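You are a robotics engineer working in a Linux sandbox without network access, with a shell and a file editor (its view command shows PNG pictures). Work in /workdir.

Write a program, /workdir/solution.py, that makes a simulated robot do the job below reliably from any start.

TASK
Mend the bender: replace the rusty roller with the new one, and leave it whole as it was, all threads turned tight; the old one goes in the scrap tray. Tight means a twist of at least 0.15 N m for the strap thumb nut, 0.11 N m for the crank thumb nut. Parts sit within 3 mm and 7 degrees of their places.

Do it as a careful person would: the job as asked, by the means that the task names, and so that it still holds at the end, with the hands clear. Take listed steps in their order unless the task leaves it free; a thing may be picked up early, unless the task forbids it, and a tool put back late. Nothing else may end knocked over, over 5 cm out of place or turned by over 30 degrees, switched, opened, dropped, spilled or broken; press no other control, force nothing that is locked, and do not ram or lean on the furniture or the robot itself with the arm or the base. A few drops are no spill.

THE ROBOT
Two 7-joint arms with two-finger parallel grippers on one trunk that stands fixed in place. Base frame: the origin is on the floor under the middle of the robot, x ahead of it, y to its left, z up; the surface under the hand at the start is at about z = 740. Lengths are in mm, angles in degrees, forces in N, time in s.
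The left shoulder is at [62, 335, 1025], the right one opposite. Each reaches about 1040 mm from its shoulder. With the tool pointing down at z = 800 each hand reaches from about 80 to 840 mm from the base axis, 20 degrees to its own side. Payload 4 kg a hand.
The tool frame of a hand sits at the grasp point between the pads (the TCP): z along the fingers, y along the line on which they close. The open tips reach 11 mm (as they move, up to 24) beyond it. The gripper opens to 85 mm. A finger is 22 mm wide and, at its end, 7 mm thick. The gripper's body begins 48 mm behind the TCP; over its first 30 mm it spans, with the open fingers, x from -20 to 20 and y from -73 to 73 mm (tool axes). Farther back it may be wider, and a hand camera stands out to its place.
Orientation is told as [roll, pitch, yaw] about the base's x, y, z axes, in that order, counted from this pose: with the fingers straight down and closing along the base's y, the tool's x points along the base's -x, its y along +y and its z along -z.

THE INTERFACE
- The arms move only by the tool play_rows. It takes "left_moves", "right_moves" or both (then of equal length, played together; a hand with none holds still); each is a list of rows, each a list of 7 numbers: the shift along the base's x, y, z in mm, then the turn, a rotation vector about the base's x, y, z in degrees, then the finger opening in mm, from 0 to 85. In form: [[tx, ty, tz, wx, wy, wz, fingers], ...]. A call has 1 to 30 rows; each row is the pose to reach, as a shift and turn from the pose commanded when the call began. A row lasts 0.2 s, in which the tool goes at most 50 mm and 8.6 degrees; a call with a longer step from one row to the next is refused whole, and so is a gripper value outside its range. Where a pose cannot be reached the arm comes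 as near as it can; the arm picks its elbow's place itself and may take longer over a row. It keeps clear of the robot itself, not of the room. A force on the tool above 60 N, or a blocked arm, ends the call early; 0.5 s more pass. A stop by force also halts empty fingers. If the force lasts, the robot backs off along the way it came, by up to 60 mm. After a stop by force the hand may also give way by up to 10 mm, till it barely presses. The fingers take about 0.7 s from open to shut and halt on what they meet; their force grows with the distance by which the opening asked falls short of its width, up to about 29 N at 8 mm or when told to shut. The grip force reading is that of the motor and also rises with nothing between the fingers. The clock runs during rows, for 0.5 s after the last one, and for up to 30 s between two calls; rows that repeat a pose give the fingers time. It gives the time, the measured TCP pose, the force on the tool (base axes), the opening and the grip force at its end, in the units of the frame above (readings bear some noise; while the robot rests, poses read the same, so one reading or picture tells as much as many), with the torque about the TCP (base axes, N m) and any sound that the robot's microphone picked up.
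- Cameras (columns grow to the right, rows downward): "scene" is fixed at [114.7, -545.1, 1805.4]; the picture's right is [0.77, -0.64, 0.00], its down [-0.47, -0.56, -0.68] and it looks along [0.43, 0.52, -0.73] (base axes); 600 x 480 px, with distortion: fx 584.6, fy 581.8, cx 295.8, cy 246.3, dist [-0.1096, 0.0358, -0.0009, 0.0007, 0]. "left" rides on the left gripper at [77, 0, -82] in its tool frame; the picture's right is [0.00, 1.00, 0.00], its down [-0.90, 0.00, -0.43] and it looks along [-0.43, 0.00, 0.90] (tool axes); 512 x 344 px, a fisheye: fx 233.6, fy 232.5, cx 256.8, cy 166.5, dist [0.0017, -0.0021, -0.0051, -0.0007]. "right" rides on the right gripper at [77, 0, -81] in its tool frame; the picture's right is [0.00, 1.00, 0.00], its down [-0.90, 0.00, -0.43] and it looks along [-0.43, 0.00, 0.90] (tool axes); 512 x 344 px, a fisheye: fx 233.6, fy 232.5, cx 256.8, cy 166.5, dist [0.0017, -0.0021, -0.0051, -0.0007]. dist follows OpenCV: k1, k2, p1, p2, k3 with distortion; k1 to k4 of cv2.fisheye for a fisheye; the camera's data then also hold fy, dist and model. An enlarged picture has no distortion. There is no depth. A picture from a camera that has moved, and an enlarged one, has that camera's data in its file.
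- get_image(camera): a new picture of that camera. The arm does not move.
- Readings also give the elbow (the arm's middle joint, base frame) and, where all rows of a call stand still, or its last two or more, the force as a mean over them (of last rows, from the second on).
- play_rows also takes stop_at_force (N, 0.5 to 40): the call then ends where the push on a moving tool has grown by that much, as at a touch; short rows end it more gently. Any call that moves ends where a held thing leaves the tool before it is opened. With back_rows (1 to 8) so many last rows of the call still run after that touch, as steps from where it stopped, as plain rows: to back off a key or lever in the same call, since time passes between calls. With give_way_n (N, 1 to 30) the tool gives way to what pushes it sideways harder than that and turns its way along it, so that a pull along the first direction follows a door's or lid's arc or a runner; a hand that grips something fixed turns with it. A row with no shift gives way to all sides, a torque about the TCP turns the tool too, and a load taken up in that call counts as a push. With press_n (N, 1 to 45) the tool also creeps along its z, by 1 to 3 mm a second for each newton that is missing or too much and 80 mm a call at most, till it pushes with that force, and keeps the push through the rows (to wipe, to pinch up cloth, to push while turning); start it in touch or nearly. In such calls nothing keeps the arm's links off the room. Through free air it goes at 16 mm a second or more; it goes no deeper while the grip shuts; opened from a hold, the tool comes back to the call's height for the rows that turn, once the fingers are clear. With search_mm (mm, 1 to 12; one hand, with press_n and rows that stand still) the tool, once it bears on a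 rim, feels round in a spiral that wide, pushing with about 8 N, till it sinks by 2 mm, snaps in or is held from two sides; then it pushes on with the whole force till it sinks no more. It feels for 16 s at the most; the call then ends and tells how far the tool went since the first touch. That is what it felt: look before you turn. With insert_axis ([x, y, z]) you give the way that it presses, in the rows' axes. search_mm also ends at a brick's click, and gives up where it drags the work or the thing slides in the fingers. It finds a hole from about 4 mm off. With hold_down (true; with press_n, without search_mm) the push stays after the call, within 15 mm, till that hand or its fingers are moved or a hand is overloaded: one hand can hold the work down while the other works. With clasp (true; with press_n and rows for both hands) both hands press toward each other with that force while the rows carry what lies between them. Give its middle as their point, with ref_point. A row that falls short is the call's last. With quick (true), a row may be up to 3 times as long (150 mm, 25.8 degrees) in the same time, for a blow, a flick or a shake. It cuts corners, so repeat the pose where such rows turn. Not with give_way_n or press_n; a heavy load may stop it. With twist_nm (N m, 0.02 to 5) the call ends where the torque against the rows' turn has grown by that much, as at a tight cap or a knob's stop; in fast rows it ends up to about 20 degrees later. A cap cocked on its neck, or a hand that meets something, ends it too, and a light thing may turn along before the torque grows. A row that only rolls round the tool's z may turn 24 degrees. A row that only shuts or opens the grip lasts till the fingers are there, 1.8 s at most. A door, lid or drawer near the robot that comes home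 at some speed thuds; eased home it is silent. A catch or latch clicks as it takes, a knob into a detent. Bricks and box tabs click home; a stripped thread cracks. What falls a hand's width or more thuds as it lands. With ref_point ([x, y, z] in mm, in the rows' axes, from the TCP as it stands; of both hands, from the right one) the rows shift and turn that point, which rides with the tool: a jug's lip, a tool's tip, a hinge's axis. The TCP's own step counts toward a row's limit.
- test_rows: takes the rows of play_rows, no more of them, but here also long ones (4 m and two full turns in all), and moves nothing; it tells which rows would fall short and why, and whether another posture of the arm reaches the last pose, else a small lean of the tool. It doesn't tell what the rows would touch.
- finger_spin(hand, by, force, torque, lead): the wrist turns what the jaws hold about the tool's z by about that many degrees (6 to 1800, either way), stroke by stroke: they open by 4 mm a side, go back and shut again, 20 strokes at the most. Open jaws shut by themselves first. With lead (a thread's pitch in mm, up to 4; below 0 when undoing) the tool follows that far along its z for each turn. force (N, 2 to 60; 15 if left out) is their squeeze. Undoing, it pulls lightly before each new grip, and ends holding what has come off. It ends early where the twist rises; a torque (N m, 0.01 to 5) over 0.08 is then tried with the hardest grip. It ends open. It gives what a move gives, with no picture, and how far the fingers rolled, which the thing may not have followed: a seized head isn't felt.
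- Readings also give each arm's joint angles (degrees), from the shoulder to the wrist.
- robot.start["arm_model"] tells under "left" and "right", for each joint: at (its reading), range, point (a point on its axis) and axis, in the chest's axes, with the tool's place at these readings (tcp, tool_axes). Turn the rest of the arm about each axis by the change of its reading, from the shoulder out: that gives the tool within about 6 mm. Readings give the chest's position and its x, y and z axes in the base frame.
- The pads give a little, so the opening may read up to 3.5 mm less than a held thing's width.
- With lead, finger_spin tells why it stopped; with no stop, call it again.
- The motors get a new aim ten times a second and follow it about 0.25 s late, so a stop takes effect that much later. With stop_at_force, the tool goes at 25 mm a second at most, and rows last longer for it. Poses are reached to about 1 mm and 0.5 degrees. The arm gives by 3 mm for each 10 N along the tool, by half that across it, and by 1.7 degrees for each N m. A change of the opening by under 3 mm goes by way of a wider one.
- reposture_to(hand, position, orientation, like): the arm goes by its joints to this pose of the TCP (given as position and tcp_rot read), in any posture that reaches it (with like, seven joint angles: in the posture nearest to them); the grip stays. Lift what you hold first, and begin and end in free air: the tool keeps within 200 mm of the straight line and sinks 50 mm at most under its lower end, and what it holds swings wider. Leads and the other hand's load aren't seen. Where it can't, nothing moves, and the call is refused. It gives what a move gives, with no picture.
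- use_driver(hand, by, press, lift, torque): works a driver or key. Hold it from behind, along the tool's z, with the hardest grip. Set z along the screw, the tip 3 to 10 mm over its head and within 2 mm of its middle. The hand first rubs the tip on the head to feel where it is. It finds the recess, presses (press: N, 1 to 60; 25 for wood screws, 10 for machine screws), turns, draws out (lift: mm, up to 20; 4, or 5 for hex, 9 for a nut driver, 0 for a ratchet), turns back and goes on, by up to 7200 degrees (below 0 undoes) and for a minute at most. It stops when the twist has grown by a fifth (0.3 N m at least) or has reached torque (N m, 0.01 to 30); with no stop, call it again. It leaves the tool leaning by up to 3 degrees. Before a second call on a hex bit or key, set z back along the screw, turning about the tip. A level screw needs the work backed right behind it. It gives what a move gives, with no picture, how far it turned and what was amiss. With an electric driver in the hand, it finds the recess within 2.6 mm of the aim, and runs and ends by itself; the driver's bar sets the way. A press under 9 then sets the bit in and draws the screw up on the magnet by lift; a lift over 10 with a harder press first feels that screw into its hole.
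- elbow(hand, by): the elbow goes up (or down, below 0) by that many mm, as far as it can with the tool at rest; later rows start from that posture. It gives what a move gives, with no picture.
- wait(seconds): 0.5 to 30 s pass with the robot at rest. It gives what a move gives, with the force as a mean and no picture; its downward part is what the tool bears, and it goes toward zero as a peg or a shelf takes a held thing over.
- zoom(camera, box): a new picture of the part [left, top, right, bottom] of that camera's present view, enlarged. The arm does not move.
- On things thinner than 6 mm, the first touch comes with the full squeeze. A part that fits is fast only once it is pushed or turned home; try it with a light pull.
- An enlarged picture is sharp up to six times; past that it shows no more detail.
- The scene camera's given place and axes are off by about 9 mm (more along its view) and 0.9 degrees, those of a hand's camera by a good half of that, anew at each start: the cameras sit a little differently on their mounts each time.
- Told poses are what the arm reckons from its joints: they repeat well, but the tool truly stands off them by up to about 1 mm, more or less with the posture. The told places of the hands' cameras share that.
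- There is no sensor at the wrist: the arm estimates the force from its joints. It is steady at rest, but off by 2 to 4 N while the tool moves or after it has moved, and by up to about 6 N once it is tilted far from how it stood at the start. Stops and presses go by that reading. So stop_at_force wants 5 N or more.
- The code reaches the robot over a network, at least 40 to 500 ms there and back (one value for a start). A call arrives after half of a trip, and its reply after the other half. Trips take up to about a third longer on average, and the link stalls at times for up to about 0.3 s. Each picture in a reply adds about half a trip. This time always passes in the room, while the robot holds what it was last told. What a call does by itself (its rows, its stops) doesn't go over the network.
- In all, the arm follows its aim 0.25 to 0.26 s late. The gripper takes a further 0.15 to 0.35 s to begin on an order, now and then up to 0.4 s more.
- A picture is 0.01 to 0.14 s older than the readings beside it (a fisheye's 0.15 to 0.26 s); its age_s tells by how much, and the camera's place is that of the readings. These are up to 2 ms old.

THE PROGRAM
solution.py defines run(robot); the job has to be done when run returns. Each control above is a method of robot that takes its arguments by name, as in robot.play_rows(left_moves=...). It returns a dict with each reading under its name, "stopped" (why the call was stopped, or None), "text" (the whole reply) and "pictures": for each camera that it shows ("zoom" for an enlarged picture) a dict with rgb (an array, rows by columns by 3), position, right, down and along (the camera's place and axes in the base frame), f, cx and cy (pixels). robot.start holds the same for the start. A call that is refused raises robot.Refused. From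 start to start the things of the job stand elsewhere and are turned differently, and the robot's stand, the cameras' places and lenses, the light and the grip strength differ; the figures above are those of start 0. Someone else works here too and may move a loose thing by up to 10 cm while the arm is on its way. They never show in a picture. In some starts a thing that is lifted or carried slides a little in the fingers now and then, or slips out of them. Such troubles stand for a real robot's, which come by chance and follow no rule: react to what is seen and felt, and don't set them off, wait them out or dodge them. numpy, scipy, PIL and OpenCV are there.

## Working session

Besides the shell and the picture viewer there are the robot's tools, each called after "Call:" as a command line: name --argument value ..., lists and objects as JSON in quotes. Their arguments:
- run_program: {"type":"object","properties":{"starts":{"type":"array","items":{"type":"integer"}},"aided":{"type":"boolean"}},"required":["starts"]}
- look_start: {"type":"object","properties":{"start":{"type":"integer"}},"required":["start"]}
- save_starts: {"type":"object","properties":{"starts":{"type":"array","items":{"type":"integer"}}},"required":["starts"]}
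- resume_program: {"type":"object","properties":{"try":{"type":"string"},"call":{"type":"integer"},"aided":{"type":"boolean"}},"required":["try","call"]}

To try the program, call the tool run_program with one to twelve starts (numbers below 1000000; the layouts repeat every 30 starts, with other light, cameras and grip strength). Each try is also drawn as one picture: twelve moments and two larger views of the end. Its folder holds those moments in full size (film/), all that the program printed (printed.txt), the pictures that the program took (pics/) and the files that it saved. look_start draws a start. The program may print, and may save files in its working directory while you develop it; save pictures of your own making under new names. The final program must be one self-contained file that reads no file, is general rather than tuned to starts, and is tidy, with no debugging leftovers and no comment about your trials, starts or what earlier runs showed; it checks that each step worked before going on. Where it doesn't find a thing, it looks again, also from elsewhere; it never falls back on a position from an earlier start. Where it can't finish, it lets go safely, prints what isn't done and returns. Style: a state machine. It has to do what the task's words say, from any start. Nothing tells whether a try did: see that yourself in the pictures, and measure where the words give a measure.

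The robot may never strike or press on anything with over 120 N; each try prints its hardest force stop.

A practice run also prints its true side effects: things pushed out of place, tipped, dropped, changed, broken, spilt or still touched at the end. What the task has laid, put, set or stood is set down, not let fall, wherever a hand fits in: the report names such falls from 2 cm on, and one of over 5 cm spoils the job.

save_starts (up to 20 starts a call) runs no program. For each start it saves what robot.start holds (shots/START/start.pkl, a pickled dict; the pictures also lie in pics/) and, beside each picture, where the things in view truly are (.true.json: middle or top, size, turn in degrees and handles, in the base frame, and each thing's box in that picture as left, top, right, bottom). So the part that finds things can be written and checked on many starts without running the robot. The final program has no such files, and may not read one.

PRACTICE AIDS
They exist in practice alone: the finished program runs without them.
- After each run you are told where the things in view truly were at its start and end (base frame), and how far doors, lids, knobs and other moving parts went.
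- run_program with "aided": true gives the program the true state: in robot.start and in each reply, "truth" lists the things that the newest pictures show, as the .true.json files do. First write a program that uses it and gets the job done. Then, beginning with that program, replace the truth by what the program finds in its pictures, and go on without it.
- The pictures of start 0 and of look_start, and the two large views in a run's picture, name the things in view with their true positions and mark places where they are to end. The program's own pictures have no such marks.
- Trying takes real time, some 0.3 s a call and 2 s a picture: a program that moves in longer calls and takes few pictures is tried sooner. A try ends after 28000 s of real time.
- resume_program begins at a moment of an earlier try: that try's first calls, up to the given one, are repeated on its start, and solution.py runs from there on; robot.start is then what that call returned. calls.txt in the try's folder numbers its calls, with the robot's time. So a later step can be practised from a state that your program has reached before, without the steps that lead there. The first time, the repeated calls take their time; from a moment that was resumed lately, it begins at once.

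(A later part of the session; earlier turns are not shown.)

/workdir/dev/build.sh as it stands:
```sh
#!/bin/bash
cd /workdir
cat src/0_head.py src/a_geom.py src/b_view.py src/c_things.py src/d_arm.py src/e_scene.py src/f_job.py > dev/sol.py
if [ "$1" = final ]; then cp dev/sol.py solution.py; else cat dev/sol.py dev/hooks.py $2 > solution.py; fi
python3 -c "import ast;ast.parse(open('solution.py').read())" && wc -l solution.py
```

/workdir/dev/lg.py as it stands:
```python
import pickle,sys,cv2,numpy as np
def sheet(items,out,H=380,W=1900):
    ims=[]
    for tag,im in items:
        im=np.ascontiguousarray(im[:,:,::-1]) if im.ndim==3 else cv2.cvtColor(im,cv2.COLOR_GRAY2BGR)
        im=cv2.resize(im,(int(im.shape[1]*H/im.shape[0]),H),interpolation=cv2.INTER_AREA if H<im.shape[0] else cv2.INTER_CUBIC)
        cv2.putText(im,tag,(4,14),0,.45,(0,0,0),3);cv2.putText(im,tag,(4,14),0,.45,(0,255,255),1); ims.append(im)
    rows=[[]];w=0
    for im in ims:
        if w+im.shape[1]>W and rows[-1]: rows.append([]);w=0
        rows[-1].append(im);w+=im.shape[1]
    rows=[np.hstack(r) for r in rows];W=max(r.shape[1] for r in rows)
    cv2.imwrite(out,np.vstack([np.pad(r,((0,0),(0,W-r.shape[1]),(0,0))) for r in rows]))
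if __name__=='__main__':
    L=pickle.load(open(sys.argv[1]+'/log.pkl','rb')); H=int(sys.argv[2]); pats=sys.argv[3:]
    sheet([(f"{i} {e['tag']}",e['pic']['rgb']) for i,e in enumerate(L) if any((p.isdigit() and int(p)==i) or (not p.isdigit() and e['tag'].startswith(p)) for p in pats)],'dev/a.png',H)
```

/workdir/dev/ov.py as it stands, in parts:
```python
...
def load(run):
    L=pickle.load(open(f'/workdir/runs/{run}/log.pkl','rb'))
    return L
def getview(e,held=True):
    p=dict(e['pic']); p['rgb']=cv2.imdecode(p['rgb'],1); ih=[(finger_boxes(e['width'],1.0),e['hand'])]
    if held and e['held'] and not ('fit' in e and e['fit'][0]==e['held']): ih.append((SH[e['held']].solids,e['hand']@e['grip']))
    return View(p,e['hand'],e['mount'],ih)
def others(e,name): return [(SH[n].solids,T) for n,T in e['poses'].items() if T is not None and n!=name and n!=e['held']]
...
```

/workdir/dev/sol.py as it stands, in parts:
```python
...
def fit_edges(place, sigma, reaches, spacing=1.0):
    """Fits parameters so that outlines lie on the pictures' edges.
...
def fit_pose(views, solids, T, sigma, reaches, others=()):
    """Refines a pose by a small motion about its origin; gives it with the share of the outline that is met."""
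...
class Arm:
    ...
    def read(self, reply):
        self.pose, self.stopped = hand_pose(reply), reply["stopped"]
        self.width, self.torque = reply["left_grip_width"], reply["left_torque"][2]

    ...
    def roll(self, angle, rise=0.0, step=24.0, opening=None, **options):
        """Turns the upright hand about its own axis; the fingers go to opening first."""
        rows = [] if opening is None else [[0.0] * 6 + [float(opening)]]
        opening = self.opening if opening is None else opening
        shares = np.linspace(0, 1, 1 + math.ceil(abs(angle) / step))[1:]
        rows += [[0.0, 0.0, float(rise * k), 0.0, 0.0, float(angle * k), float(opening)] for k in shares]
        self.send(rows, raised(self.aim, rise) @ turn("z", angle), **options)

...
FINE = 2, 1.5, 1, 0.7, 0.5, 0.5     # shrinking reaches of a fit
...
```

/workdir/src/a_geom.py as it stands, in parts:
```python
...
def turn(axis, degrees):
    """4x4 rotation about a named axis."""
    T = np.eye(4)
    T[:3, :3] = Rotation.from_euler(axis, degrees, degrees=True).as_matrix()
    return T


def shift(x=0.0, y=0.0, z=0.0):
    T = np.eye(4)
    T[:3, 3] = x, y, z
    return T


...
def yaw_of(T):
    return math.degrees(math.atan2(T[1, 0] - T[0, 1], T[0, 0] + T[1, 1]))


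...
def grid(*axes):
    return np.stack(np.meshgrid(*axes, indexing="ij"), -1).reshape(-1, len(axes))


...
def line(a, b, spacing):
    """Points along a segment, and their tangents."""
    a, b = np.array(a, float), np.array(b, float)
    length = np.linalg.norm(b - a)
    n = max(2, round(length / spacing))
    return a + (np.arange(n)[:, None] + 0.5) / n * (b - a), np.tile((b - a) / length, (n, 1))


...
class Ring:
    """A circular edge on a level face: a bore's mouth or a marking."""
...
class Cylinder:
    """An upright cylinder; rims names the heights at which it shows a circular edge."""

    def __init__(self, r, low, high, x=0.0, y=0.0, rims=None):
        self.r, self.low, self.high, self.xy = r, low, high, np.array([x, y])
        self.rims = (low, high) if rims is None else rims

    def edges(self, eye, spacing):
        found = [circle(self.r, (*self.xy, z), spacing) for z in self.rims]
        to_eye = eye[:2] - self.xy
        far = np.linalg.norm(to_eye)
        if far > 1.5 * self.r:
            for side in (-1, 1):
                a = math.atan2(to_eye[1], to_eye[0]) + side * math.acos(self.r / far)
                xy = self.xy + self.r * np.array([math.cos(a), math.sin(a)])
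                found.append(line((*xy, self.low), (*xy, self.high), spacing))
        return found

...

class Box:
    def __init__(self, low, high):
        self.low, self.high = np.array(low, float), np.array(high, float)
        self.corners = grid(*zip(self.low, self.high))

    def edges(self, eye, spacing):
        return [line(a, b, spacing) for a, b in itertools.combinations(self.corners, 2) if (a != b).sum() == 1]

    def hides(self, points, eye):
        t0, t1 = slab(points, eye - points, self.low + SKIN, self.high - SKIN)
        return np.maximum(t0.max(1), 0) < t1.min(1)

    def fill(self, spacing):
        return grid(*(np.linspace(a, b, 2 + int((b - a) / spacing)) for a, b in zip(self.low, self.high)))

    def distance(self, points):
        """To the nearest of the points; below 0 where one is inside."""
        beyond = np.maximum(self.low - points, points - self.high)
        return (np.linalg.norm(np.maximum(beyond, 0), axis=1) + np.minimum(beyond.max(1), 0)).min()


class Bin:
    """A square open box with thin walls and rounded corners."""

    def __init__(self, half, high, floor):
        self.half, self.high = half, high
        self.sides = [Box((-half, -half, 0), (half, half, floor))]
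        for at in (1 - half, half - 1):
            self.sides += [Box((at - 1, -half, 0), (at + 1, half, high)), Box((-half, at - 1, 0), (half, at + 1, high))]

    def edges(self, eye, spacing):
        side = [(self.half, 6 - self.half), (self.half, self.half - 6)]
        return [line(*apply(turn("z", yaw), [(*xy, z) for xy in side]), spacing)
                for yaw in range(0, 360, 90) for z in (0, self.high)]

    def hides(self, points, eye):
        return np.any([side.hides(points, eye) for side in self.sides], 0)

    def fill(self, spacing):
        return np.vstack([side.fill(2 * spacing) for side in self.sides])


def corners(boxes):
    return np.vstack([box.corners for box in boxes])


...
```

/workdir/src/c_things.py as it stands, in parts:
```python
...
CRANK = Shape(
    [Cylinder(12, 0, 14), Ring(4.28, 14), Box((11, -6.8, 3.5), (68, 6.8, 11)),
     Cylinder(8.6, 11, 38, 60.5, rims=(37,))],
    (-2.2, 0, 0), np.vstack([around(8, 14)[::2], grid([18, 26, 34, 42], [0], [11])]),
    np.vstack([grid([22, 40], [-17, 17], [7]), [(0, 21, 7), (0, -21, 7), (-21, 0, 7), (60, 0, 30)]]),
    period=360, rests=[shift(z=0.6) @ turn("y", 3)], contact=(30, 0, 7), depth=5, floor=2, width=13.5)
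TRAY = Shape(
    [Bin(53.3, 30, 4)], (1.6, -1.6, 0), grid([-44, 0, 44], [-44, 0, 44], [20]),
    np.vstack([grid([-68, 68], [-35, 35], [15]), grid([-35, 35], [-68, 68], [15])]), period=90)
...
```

View /workdir/dev/a.png

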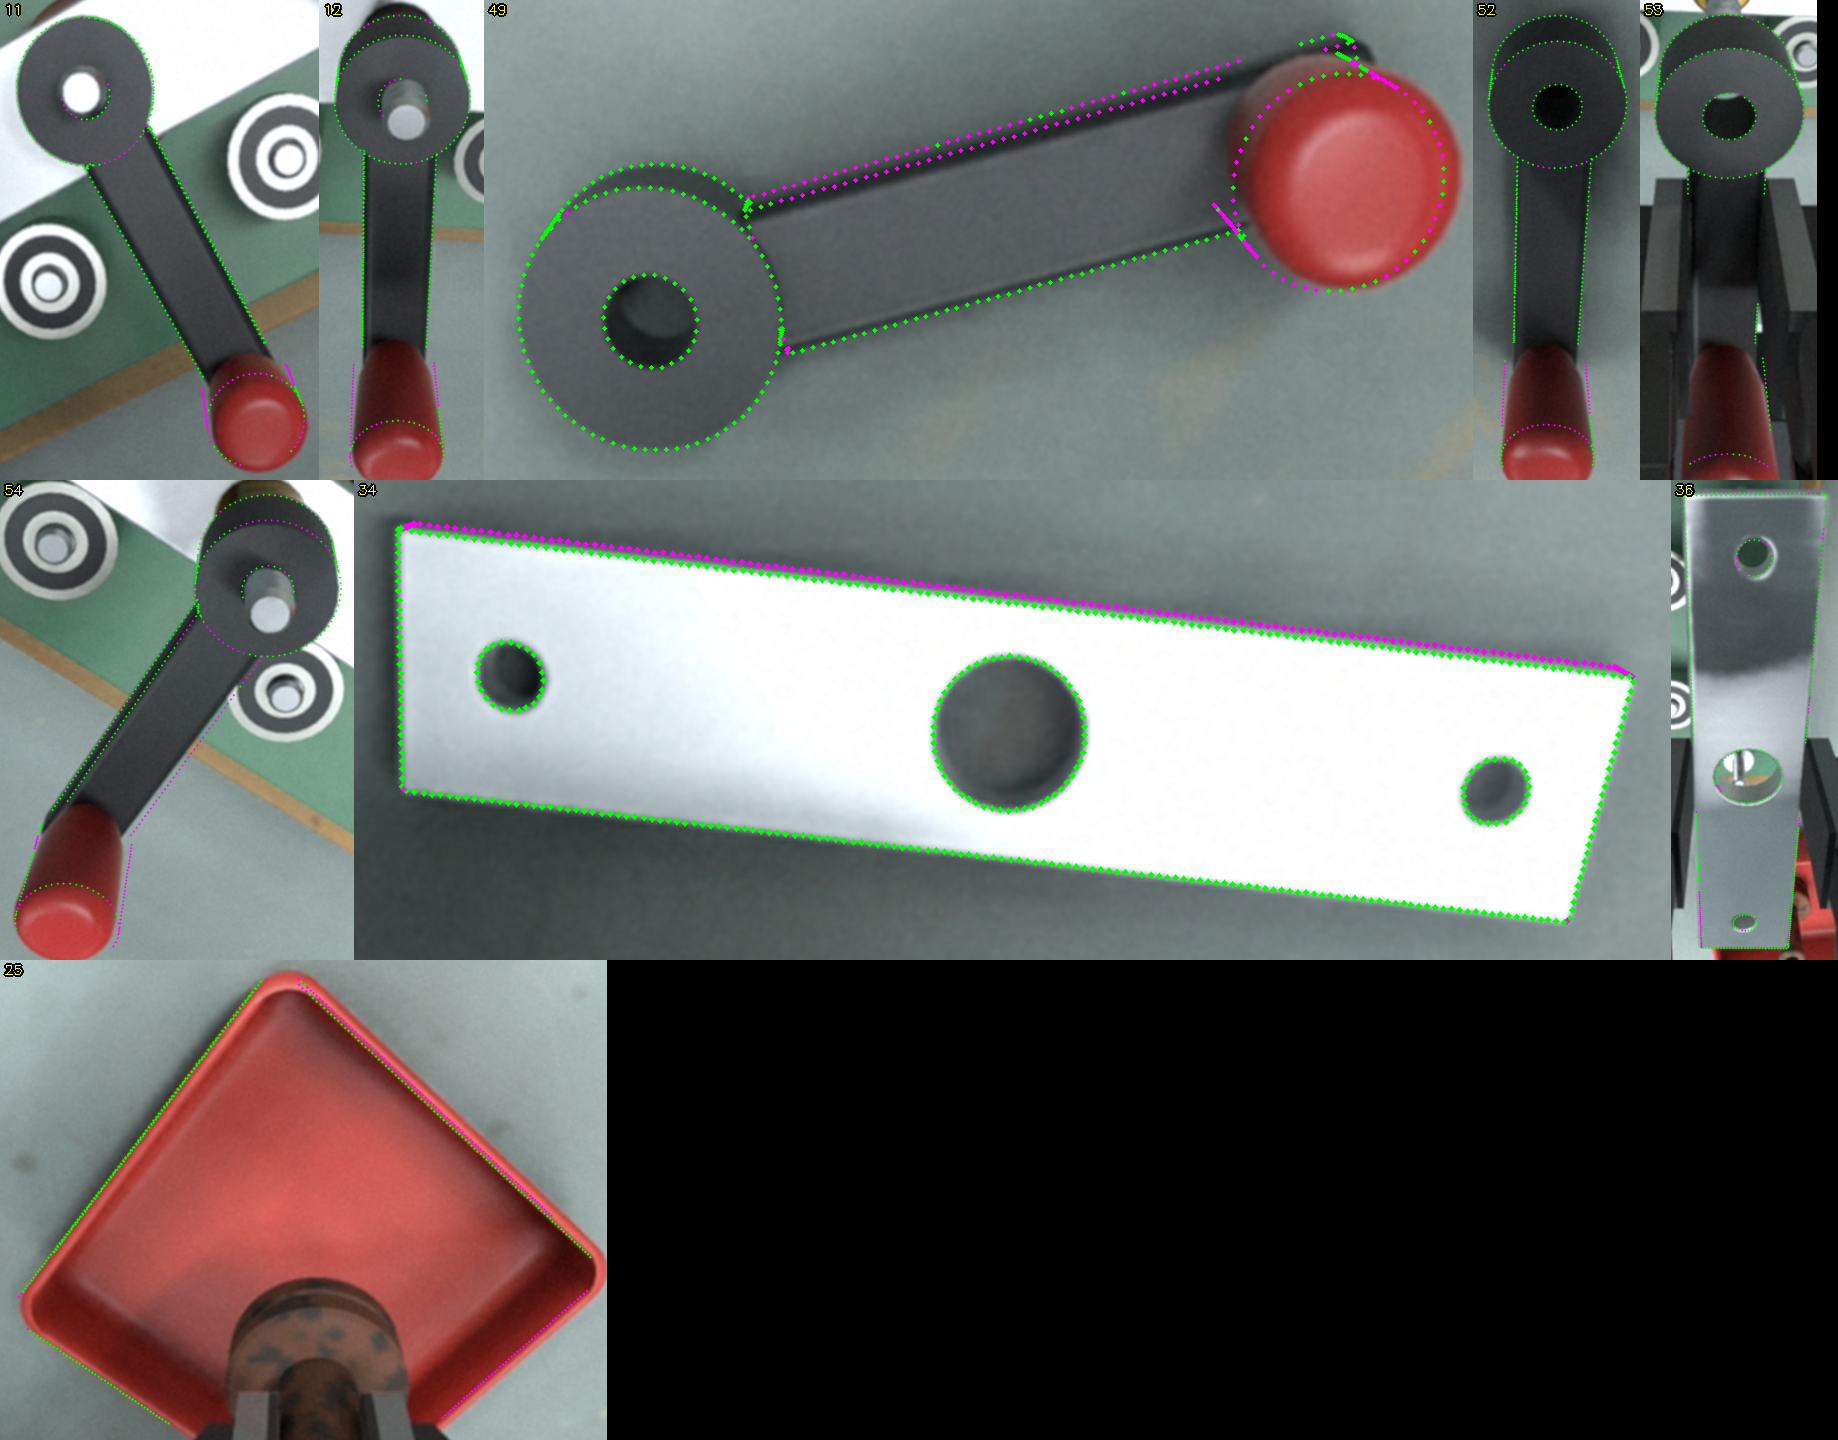

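```bash
cd /workdir && python3 - <<'E'
s=open('src/a_geom.py').read()
s=s.replace('''class Box:
    def __init__(self, low, high):
        self.low, self.high = np.array(low, float), np.array(high, float)
        self.corners = grid(*zip(self.low, self.high))

    def edges(self, eye, spacing):
        return [line(a, b, spacing) for a, b in itertools.combinations(self.corners, 2) if (a != b).sum() == 1]
''','''class Box:
    """A box along the axes that shows the edges of its top."""

    def __init__(self, low, high):
        self.low, self.high = np.array(low, float), np.array(high, float)
        self.corners = grid(*zip(self.low, self.high))

    def edges(self, eye, spacing):
        top = self.corners[[1, 3, 7, 5]]
        return [line(a, b, spacing) for a, b in zip(top, np.roll(top, 1, 0))]
''')
a=s.index("class Bin"); b=s.index("def corners")
s=s[:a]+s[b:]
open('src/a_geom.py','w').write(s)
s=open('src/c_things.py').read()
s=s.replace("    [Bin(53.3, 30, 4)], ",'''    [Box((-48, y - 1.5, 0), (48, y + 1.5, 29.5)) for y in (-53.4, 53.4)]
    + [Box((x - 1.5, -48, 0), (x + 1.5, 48, 29.5)) for x in (-53.4, 53.4)],
    ''')
s=s.replace('''Box((11, -6.8, 3.5), (68, 6.8, 11)),
     Cylinder(8.6, 11, 38, 60.5, rims=(37,))],''','''Box((10, -6.8, 3.5), (68, 6.8, 9)),
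     Cylinder(6.2, 11, 26, 62, rims=(11,), sides=False), Cylinder(8.3, 26, 35, 62, rims=(34,))],''')
open('src/c_things.py','w').write(s)
s=open('src/a_geom.py').read()
s=s.replace('''    def __init__(self, r, low, high, x=0.0, y=0.0, rims=None):''','''    def __init__(self, r, low, high, x=0.0, y=0.0, rims=None, sides=True):''').replace('''        self.rims = (low, high) if rims is None else rims
''','''        self.rims, self.sides = (low, high) if rims is None else rims, sides
''').replace("if far > 1.5 * self.r:","if self.sides and far > 1.5 * self.r:")
open('src/a_geom.py','w').write(s)
E
dev/build.sh; cd dev; cat > t8.py <<'E'
from ov import *
items=[]
for run,idx in (('013_start9',(11,12,49,51,52,53,54,60)),('013_start0',(11,12))):
    L=load(run)
    for i in idx:
        e=L[i]; v=getview(e); o=others(e,'crank')
        t=[t for t in e['truth'] if t['name']=='bender crank'][0]; T=e['fit'][2]
        T=shift(*T[:3,3])@turn('z',yaw_of(T))@turn('y',t['tilt'])
        P,m=fit_pose([v],CRANK.solids,T,[3,3,.5,.3,.3,3],FINE,o); items.append((v,P,o+list(v.in_hand))); print(i,round(m,2),end='; ')
rings=[(6.2,11,62),(8.3,34,62),(12,0,0),(12,14,0)]
it=[]
for v,P,o in items:
    for k,(r,z,x) in enumerate(rings): it.append((v,P,k,o))
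def place(q):
    out=[]
    for v,P,k,o in it:
        r,z,x=rings[k]; S=shift(x+q[3*k+2],0,q[3*k+1])@np.diag([1+q[3*k]/r,1+q[3*k]/r,1,1])
        out.append((v,[Ring(r,z)],P@S,o+[(CRANK.solids,P@S@shift(-x))]))
    return out
q,m=fit_edges(place,[1]*3*len(rings),[1.5,1,.8,.6,.5,.4,.4],.5)
print('\n',[(np.array(r)+q[3*k:3*k+3]).round(2).tolist() for k,r in enumerate(rings)],round(m,2))
E
python3 t8.py
```

```text
1338 solution.py
11 0.85; 12 0.87; 49 0.84; 51 0.86; 52 0.87; 53 0.89; 54 0.7; 60 0.75; 11 0.85; 12 0.88; 
 [[6.3, 11.1, 62.16], [8.75, 34.1, 62.12], [11.92, -0.04, -0.03], [11.96, 13.91, -0.01]] 0.79
```

```bash
cd /workdir; ls; ls dev src; wc -l src/*; cat dev/build.sh; cat src/0_head.py src/a_geom.py
```

```text
dev
pics
runs
shots
solution.py
src
start0
dev:
a.png
b.png
build.sh
cal1.pkl
cal4.pkl
cal5.pkl
cal9.pkl
hooks.py
lg.py
lib0.py
lib1.py
m0.png
m12.png
m18.png
m24.png
m6.png
mech.py
mont.py
ortho.py
ov.py
show.py
sol.py
t1.py
t2.py
t3.py
t4.py
t5.py
t6.py
t7.py
t8.py
tab.py
vt.py

src:
0_head.py
a_geom.py
b_view.py
c_things.py
d_arm.py
e_scene.py
f_job.py
   27 src/0_head.py
  173 src/a_geom.py
  211 src/b_view.py
   89 src/c_things.py
  134 src/d_arm.py
  248 src/e_scene.py
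  380 src/f_job.py
 1262 total
#!/bin/bash
cd /workdir
cat src/0_head.py src/a_geom.py src/b_view.py src/c_things.py src/d_arm.py src/e_scene.py src/f_job.py > dev/sol.py
if [ "$1" = final ]; then cp dev/sol.py solution.py; else cat dev/sol.py dev/hooks.py $2 > solution.py; fi
python3 -c "import ast;ast.parse(open('solution.py').read())" && wc -l solution.py
"""Mends the bender: takes it apart, swaps the rusty roller for the new one and builds it up again.

The left arm does the work. Its camera finds things by laying the outlines of simple models on the
pictures' edges. Poses are 4x4 matrices in the base frame; lengths are in mm, angles in degrees.
A hand's pose has its origin at the TCP, z up along the tool, y along the closing line and the camera at -x.
"""
import functools
import itertools
import math

import cv2
import numpy as np
from scipy.spatial import cKDTree
from scipy.spatial.transform import Rotation

BENCH = 740.0       # height of the bench
TIP = 23.8          # how far the nearly shut fingers reach beyond the TCP
WRIST = 309.5       # from the TCP back to the wrist
REACH = 265, 722    # usable distance of the wrist from the shoulder
TWIST = -70, 180    # a stroke's ends, as the hand's yaw from its natural one
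TURNS = 6           # turns of a thumb nut from the thread's start to its seat
CRANK_DRAG = 3      # how far the tightening nut turns the crank along
SKIN = 0.25         # depth within a solid from which it hides a point
EDGE = 0.025        # contrast of a faint edge
DARK = 25           # brightness below which a picture is mostly grain


# ---------------------------------------------------------------- geometry

def turn(axis, degrees):
    """4x4 rotation about a named axis."""
    T = np.eye(4)
    T[:3, :3] = Rotation.from_euler(axis, degrees, degrees=True).as_matrix()
    return T


def shift(x=0.0, y=0.0, z=0.0):
    T = np.eye(4)
    T[:3, 3] = x, y, z
    return T


def small_motion(q):
    """4x4 from a shift (mm) and a rotation vector (degrees)."""
    T = shift(*q[:3])
    T[:3, :3] = Rotation.from_rotvec(q[3:6], degrees=True).as_matrix()
    return T


def raised(T, height):
    return shift(z=height) @ T


def apply(T, points):
    return np.asarray(points, float) @ T[:3, :3].T + T[:3, 3]


def rotvec(T):
    return Rotation.from_matrix(T[:3, :3]).as_rotvec(degrees=True)


def yaw_of(T):
    return math.degrees(math.atan2(T[1, 0] - T[0, 1], T[0, 0] + T[1, 1]))


def tilt_of(T):
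    return math.degrees(math.acos(np.clip(T[2, 2], -1, 1)))


def apart(A, B):
    """Level distance between two poses."""
    return float(np.linalg.norm(A[:2, 3] - B[:2, 3]))


def wrap(degrees, period=360.0):
    return (degrees + period / 2) % period - period / 2


def grid(*axes):
    return np.stack(np.meshgrid(*axes, indexing="ij"), -1).reshape(-1, len(axes))


def span(half, step):
    n = round(half / step)
    return np.arange(-n, n + 1) * step


def line(a, b, spacing):
    """Points along a segment, and their tangents."""
    a, b = np.array(a, float), np.array(b, float)
    length = np.linalg.norm(b - a)
    n = max(2, round(length / spacing))
    return a + (np.arange(n)[:, None] + 0.5) / n * (b - a), np.tile((b - a) / length, (n, 1))


def circle(r, centre, spacing):
    """Points along a level circle, and their tangents."""
    a = np.linspace(0, 2 * np.pi, max(12, round(2 * np.pi * r / spacing)), endpoint=False)
    return (np.c_[r * np.cos(a), r * np.sin(a), 0 * a] + centre, np.c_[-np.sin(a), np.cos(a), 0 * a])


def slab(start, way, low, high):
    """Range of t for which start + t * way lies between low and high."""
    way = np.where(np.abs(way) < 1e-9, 1e-9, way)
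    a, b = (low - start) / way, (high - start) / way
    return np.minimum(a, b), np.maximum(a, b)


class Ring:
    """A circular edge on a level face: a bore's mouth or a marking."""

    def __init__(self, r, z, x=0.0, y=0.0):
        self.r, self.centre = r, (x, y, z)

    def edges(self, eye, spacing):
        return [circle(self.r, self.centre, spacing)]

    def hides(self, points, eye):
        return np.zeros(len(points), bool)

    def fill(self, spacing):
        return np.empty((0, 3))


class Cylinder:
    """An upright cylinder; rims names the heights at which it shows a circular edge."""

    def __init__(self, r, low, high, x=0.0, y=0.0, rims=None, sides=True):
        self.r, self.low, self.high, self.xy = r, low, high, np.array([x, y])
        self.rims, self.sides = (low, high) if rims is None else rims, sides

    def edges(self, eye, spacing):
        found = [circle(self.r, (*self.xy, z), spacing) for z in self.rims]
        to_eye = eye[:2] - self.xy
        far = np.linalg.norm(to_eye)
        if self.sides and far > 1.5 * self.r:
            for side in (-1, 1):
                a = math.atan2(to_eye[1], to_eye[0]) + side * math.acos(self.r / far)
                xy = self.xy + self.r * np.array([math.cos(a), math.sin(a)])
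                found.append(line((*xy, self.low), (*xy, self.high), spacing))
        return found

    def hides(self, points, eye):
        way, p = eye - points, points[:, :2] - self.xy
        t0, t1 = slab(points[:, 2], way[:, 2], self.low + SKIN, self.high - SKIN)
        a = (way[:, :2] ** 2).sum(1) + 1e-9
        b = (p * way[:, :2]).sum(1)
        root = np.sqrt(np.maximum(b * b - a * ((p * p).sum(1) - (self.r - SKIN) ** 2), 0))
        return np.maximum(np.maximum(t0, (-b - root) / a), 0) < np.minimum(t1, (root - b) / a)

    def fill(self, spacing):
        heights = np.linspace(self.low, self.high, 2 + int((self.high - self.low) / spacing))
        return np.vstack([circle(self.r, (*self.xy, z), spacing)[0] for z in heights])


class Box:
    """A box along the axes that shows the edges of its top."""

    def __init__(self, low, high):
        self.low, self.high = np.array(low, float), np.array(high, float)
        self.corners = grid(*zip(self.low, self.high))

    def edges(self, eye, spacing):
        top = self.corners[[1, 3, 7, 5]]
        return [line(a, b, spacing) for a, b in zip(top, np.roll(top, 1, 0))]

    def hides(self, points, eye):
        t0, t1 = slab(points, eye - points, self.low + SKIN, self.high - SKIN)
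        return np.maximum(t0.max(1), 0) < t1.min(1)

    def fill(self, spacing):
        return grid(*(np.linspace(a, b, 2 + int((b - a) / spacing)) for a, b in zip(self.low, self.high)))

    def distance(self, points):
        """To the nearest of the points; below 0 where one is inside."""
        beyond = np.maximum(self.low - points, points - self.high)
        return (np.linalg.norm(np.maximum(beyond, 0), axis=1) + np.minimum(beyond.max(1), 0)).min()


def corners(boxes):
    return np.vstack([box.corners for box in boxes])


def outline(solids, T, eye, spacing, others=()):
    """The edges of solids at pose T that the eye sees: points and tangents in the solids' frame.

    others lists (solids, pose) of things that may hide them.
    """
    local_eye = apply(np.linalg.inv(T), eye)
    pieces = [e for s in solids for e in s.edges(local_eye, spacing)]
    points, tangents = np.vstack([p for p, _ in pieces]), np.vstack([t for _, t in pieces])
    seen = np.ones(len(points), bool)
    for group, pose in [(solids, T), *others]:
        back = np.linalg.inv(pose)
        there, eye_there = apply(back @ T, points), apply(back, eye)
        for solid in group:
            seen &= ~solid.hides(there, eye_there)
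    return points[seen], tangents[seen]
```

```bash
cd /workdir; cat src/b_view.py src/c_things.py
```

```text
# ---------------------------------------------------------------- pictures

def told_camera(picture):
    pose = shift(*picture["position"])
    pose[:3, :3] = Rotation.from_matrix(np.c_[picture["right"], picture["down"], picture["along"]]).as_matrix()
    return pose


class View:
    """A picture of the hand's camera; mount is the camera's pose on the hand.

    in_hand lists (solids, pose) of the fingers and of what they hold, which hide other things.
    """

    def __init__(self, picture, hand, mount, in_hand=()):
        self.rgb = np.ascontiguousarray(picture["rgb"][:, :, :3])
        self.hand, self.pose, self.in_hand = hand, hand @ mount, in_hand
        self.focal = np.array([picture["f"], picture.get("fy", picture["f"])])
        self.centre = np.array([picture["cx"], picture["cy"]])
        self.fisheye = picture.get("model") == "fisheye"
        self.dist = picture.get("dist")

    @property
    def eye(self):
        return self.pose[:3, 3]

    def project(self, points):
        p = (np.asarray(points, float) - self.eye) @ self.pose[:3, :3]
        if not self.fisheye:
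            return self.centre + self.focal * p[..., :2] / np.maximum(p[..., 2:], 1e-3)
        r = np.maximum(np.hypot(p[..., 0], p[..., 1]), 1e-9)
        angle = np.minimum(np.arctan2(r, p[..., 2]), 1.4)
        angle = angle * (1 + sum(k * angle ** (2 * i + 2) for i, k in enumerate(self.dist)))
        return self.centre + self.focal * p[..., :2] * (angle / r)[..., None]

    def shows(self, pixels):
        inside = ((pixels > 2) & (pixels < np.array(self.rgb.shape[1::-1]) - 3)).all(-1)
        if self.fisheye:
            inside &= np.linalg.norm((pixels - self.centre) / self.focal, axis=-1) < 1.05
        return inside

    def scale(self, point):
        """Pixels to the mm at a point."""
        across = np.cross(point - self.eye, self.pose[:3, 1])
        return np.linalg.norm(self.project(point + across / np.linalg.norm(across)) - self.project(point))

    def smooth(self):
        return cv2.GaussianBlur(self.rgb.astype(np.float32), (0, 0), 0.9)

    def tone(self):
        """Log colour, in which an edge is as strong in the shade as in the light."""
        return np.log(self.smooth + DARK)

    def slopes(self):
        """Edge direction, as a doubled angle, times the edge's strength squared."""
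        gx, gy = (cv2.Sobel(self.tone, cv2.CV_32F, *d, scale=1 / 8) for d in ((1, 0), (0, 1)))
        return np.dstack([(gx * gx - gy * gy).sum(2), 2 * (gx * gy).sum(2)])

    def edge_field(self, reach):
        """The slopes spread over reach pixels, with all clear edges alike in strength."""
        field = cv2.GaussianBlur(self.slopes, (0, 0), max(reach / 2, 0.6)) * max(reach / 2, 1)
        return field / (np.linalg.norm(field, axis=2, keepdims=True) + EDGE ** 2)

    def normals(self, points, tangents):
        pixels = self.project(points)
        along = self.project(points + 0.2 * tangents) - pixels
        along /= np.linalg.norm(along, axis=-1, keepdims=True) + 1e-9
        return pixels, np.stack([-along[..., 1], along[..., 0]], -1)

    def nearest_edges(self, pixels, normals, reach):
        """For each pixel, the offset to the best edge along its normal, and that edge's weight."""
        reach = max(reach, 2.0)
        steps, along = span(reach + 1, 0.5), normals[:, ::-1] * (1, -1)
        at = pixels[:, None] + steps[:, None] * normals[:, None]
        profile = np.mean([cv2.remap(self.smooth, (at + k * along[:, None]).astype(np.float32), None,
                                     cv2.INTER_LINEAR, borderMode=cv2.BORDER_REPLICATE)
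                           for k in span(3, 1.5)], 0)
        slope = np.linalg.norm(profile[:, 2:] - profile[:, :-2], axis=2)
        left, mid, right, steps = slope[:, :-2], slope[:, 1:-1], slope[:, 2:], steps[2:-2]
        contrast = mid / (profile[:, 2:-2].mean(2) + DARK)
        merit = np.where((mid >= left) & (mid > right), contrast / (contrast + 3 * EDGE), 0)
        merit = merit * np.exp(-0.5 * (steps / (0.6 * reach)) ** 2)
        best = np.arange(len(pixels)), merit.argmax(1)
        left, mid, right, contrast = left[best], mid[best], right[best], contrast[best]
        offset = steps[best[1]] + 0.25 * (right - left) / np.maximum(2 * mid - left - right, 1e-6)
        weight = contrast ** 2 / (contrast ** 2 + EDGE ** 2) * (merit[best] > 0)
        return np.where(merit[best] > 0, offset, 0), weight


def sample(image, pixels):
    at = np.rint(pixels).astype(int)
    return image[np.clip(at[..., 1], 0, image.shape[0] - 1), np.clip(at[..., 0], 0, image.shape[1] - 1)]


def moved(T, motion):
    """T after a shift and a turn about its own origin, both told along the base's axes."""
    return shift(*T[:3, 3]) @ small_motion(motion) @ shift(*-T[:3, 3]) @ T


def rate_poses(view, solids, T, motions, reach, others=()):
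    """How well the outline lies on the picture's edges after each of the motions."""
    points, tangents = outline(solids, T, view.eye, max(2.0, reach), [*others, *view.in_hand])
    if len(points) < 8:
        return np.zeros(len(motions))
    field, marks = view.edge_field(reach * view.scale(T[:3, 3])), []
    for batch in np.array_split(motions, 1 + len(motions) // 2000):
        R = (Rotation.from_rotvec(batch[:, 3:], degrees=True).as_matrix() @ T[:3, :3]).transpose(0, 2, 1)
        pixels, n = view.normals(points @ R + (T[:3, 3] + batch[:, :3])[:, None], tangents @ R)
        f = sample(field, pixels)
        match = f[..., 0] * (n[..., 0] ** 2 - n[..., 1] ** 2) + f[..., 1] * 2 * n[..., 0] * n[..., 1]
        marks.append((match * view.shows(pixels)).mean(1))
    return np.concatenate(marks)


def fit_edges(place, sigma, reaches, spacing=1.0):
    """Fits parameters so that outlines lie on the pictures' edges.

    place(q) sets the views' cameras and lists (view, solids, pose, others); sigma tells how far each
    parameter may be from 0 (0: held). Gives the parameters and the share of the outline that is met.
    """
    sigma = np.array(sigma, float)
    free, q = np.flatnonzero(sigma), np.zeros(len(sigma))
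    for reach in reaches:
        models, normals, targets, weights, scales = {}, [], [], [], []
        for index, (view, solids, T, others) in enumerate(place(q)):
            points, tangents = outline(solids, T, view.eye, spacing, others)
            pixels, n = view.normals(apply(T, points), tangents @ T[:3, :3].T)
            keep = view.shows(pixels)
            if keep.sum() < 8:
                continue
            scale = view.scale(T[:3, 3])
            offset, weight = view.nearest_edges(pixels[keep], n[keep], reach * scale)
            models[index] = points[keep]
            normals.append(n[keep])
            targets.append((pixels[keep] * n[keep]).sum(1) + offset)
            weights.append(weight)
            scales.append(np.full(len(weight), scale))
        if not models:
            return q, 0.0
        normals, targets, weights, scales = map(np.concatenate, (normals, targets, weights, scales))

        def misfit(q):
            pixels = np.vstack([view.project(apply(T, models[index]))
                                for index, (view, _, T, _) in enumerate(place(q)) if index in models])
            return ((pixels * normals).sum(1) - targets) / scales

        error = misfit(q)
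        J = np.stack([(misfit(q + 0.01 * e) - error) / 0.01 for e in np.eye(len(q))[free]], 1)
        step = np.zeros(len(free))
        for _ in range(6):
            w = weights * spacing / (1 + ((error + J @ step) / (0.35 * reach)) ** 2)
            step = -np.linalg.solve((J.T * w) @ J + np.diag(sigma[free] ** -2.0),
                                    (J.T * w) @ error + q[free] / sigma[free] ** 2)
        q[free] += step
    near = np.abs(misfit(q)) < np.maximum(0.45, 1 / scales)
    return q, float(np.mean(near * weights))


def fit_pose(views, solids, T, sigma, reaches, others=()):
    """Refines a pose by a small motion about its origin; gives it with the share of the outline that is met."""
    def place(q):
        return [(view, solids, moved(T, q), [*others, *view.in_hand]) for view in views]

    q, met = fit_edges(place, sigma, reaches)
    return moved(T, q), met




def level_motions(half, step, yaws=(0,)):
    return grid(span(half, step), span(half, step), [0], [0], [0], yaws)


def colour_mark(view, shape, poses):
    """How well the shape's colour stands out from its surroundings at each of the poses, from 0 to 1."""
    shade = view.tone @ shape.colour.astype(np.float32)
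    found, seen = [], np.ones(len(poses), bool)
    for points in (shape.inside, shape.outside):
        pixels = view.project(points @ poses[:, :3, :3].transpose(0, 2, 1) + poses[:, None, :3, 3])
        found.append(sample(shade, pixels))
        seen &= view.shows(pixels).mean(1) > 0.8
    inside, outside = found
    contrast = np.maximum(inside.mean(1) - 0.5 * inside.std(1) - np.quantile(outside, 0.65, axis=1), 0)
    return np.tanh(1.5 * contrast) * seen


def likely_poses(view, shape, spots, others=(), count=10):
    """Where a shape may rest on one of the spots: (mark, pose), the best first."""
    found = []
    for rest in shape.rests:
        period = shape.period or 360 * (abs(rest[2, 2]) < 0.9)
        yaws = np.arange(0, period or 1, 10)
        poses = np.repeat([turn("z", yaw) @ rest for yaw in yaws], len(spots), 0)
        poses[:, :3, 3] += np.tile(spots, (len(yaws), 1))
        marks = np.concatenate([colour_mark(view, shape, batch)
                                for batch in np.array_split(poses, 1 + len(poses) // 20000)])
        for _ in range(count):
            guess, colour = poses[marks.argmax()], marks.max()
            if colour < 0.25:
                break
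            marks[(np.linalg.norm(poses[:, :3, 3] - guess[:3, 3], axis=1) < 20)
                  & ((poses[:, :3, :3] * guess[:3, :3]).sum((1, 2)) > 2.7)] = 0
            motions = level_motions(12, 2, span(15, 3) if period else [0])
            edges = rate_poses(view, shape.solids, guess, motions, 3.0, others)
            found.append((colour * edges.max(), moved(guess, motions[edges.argmax()])))
    return sorted(found, key=lambda entry: -entry[0])


# ---------------------------------------------------------------- the things

class Shape:
    """What a thing looks like and where it is gripped; its origin is the middle of its foot.

    colour weighs the log of red, green and blue so that the points inside stand out from those outside
    by about 1. After a turn by period it looks the same (0: round). The pads bear on contact, their tips
    reach depth beyond it and stay above floor; the opening then reads about width.
    """

    def __init__(self, solids, colour, inside, outside, period=0, rests=(np.eye(4),),
                 contact=(0, 0, 0), depth=0, floor=0, width=0):
        self.solids, self.colour, self.inside, self.outside = solids, np.array(colour), inside, outside
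        self.period, self.rests = period, rests
        self.contact, self.depth, self.floor, self.width = np.array(contact), depth, floor, width
        self.points = np.vstack([solid.fill(6) for solid in solids])


def around(r, z, x=0.0):
    return circle(r, (x, 0, z), r * 0.6)[0]


def thumb_nut(r, collar, bore, colour):
    solids = [Cylinder(collar, 0, 5.3, rims=(0,)), Cylinder(r, 5.3, 15), Ring(bore, 15), Ring(bore, 0)]
    return Shape(solids, colour, around(0.62 * r, 12), around(r + 8, 8),
                 contact=(0, 0, 10), depth=7, floor=2.5, width=1.93 * r)


def roller(colour):
    solids = [Cylinder(17.9, 0.2, 6.2), Cylinder(17.9, 9.6, 15.2), Cylinder(8, 0.2, 50.4, rims=(50.4,)),
              Ring(7, 52), Ring(4.28, 52), Ring(4.28, 0)]
    return Shape(solids, colour, np.vstack([around(13, 14), around(5.5, 45)]), around(27, 8),
                 contact=(0, 0, 41), depth=11, floor=20, width=15)


RED_NUT = thumb_nut(14.7, 8, 4.28, (2.2, -2.2, 0))
BLACK_NUT = thumb_nut(12.25, 7, 3.29, (-2.2, 0, 0))
BRASS_ROLLER = roller((0, 2.0, -2.0))
RUSTY_ROLLER = roller((3.0, -3.0, 0))
STRAP = Shape(
    [Box((-70.6, -14.6, 0.3), (70.6, 14.6, 7.9)), Ring(8.85, 7.9), Ring(3.85, 7.9, 58), Ring(3.85, 7.9, -58)],
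    (1.0, 0, 1.5), grid([-45, -22, 22, 45, 66], [-8, 8], [8]), grid([-55, 0, 55], [-25, 25], [4]),
    period=180, contact=(0, 0, 4), depth=2.7, floor=1.3, width=29.5)
CRANK = Shape(
    [Cylinder(12, 0, 14), Ring(4.28, 14), Box((10, -6.8, 3.5), (68, 6.8, 9)),
     Cylinder(6.2, 11, 26, 62, rims=(11,), sides=False), Cylinder(8.3, 26, 35, 62, rims=(34,))],
    (-2.2, 0, 0), np.vstack([around(8, 14)[::2], grid([18, 26, 34, 42], [0], [11])]),
    np.vstack([grid([22, 40], [-17, 17], [7]), [(0, 21, 7), (0, -21, 7), (-21, 0, 7), (60, 0, 30)]]),
    period=360, rests=[shift(z=0.6) @ turn("y", 3)], contact=(30, 0, 7), depth=5, floor=2, width=13.5)
TRAY = Shape(
    [Box((-48, y - 1.5, 0), (48, y + 1.5, 29.5)) for y in (-53.4, 53.4)]
    + [Box((x - 1.5, -48, 0), (x + 1.5, 48, 29.5)) for x in (-53.4, 53.4)],
    (1.6, -1.6, 0), grid([-44, 0, 44], [-44, 0, 44], [20]),
    np.vstack([grid([-68, 68], [-35, 35], [15]), grid([-35, 35], [-68, 68], [15])]), period=90)
# The bender's fixed frame has its origin on the bench under the spindle.
FRAME = Shape(
    [Box((-72.5, -99, 0), (36.5, 99, 20)), Box((-61.4, -84, 20), (25, 84, 32)), Cylinder(4, 32, 109, rims=())]
    + [solid for y in (-30, 30) for solid in
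       (Cylinder(13, 32, 48, -32.5, y), Ring(10.5, 48, -32.5, y), Ring(6.5, 48, -32.5, y))]
    + [solid for y in (-58, 58) for solid in (Cylinder(8, 32, 54, 0, y), Cylinder(3, 54, 72, 0, y, rims=()))],
    (-4.0, 4.0, 0), grid([-52, -40, -28], [-74, -60, 60, 74], [32]),
    np.vstack([grid([-45, -20, 10], [-92, 92], [20]), [(0, 0, 113), (-60, 0, 120)]]), period=360)

ON_BENDER, LOOSE, IN_HAND, IN_TRAY = "on the bender", "loose", "in the hand", "in the tray"


class Thing:
    """A thing of the job. A part has its seat in the bender's frame, on a pin whose top is at the height pin."""

    def __init__(self, name, shape, where=LOOSE, seat=None, pin=0, pitch=0, tight=0):
        self.name, self.shape, self.where, self.seat, self.pin = name, shape, where, seat, pin
        self.pitch, self.tight = pitch, tight
        self.pose = None
        self.checked = False
        self.mishaps = 0


def finger_boxes(opening, inset=0.0):
    """The two fingers in the hand's frame."""
    inner = opening / 2 - inset
    steps = [(11, 8, -TIP, -14), (11, 18, -14, 14), (19, 36, 14, 48)]
    return [Box((-x, min(side * inner, side * (inner + thick)), low), (x, max(side * inner, side * (inner + thick)), high))
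            for x, thick, low, high in steps for side in (-1, 1)]


HAND_BODY = [Box((-20, -73, 48), (20, 73, 78)), Box((-45, -52, 70), (45, 52, 300)),
             Box((-108, -22, 68), (-45, 22, 125))]
```

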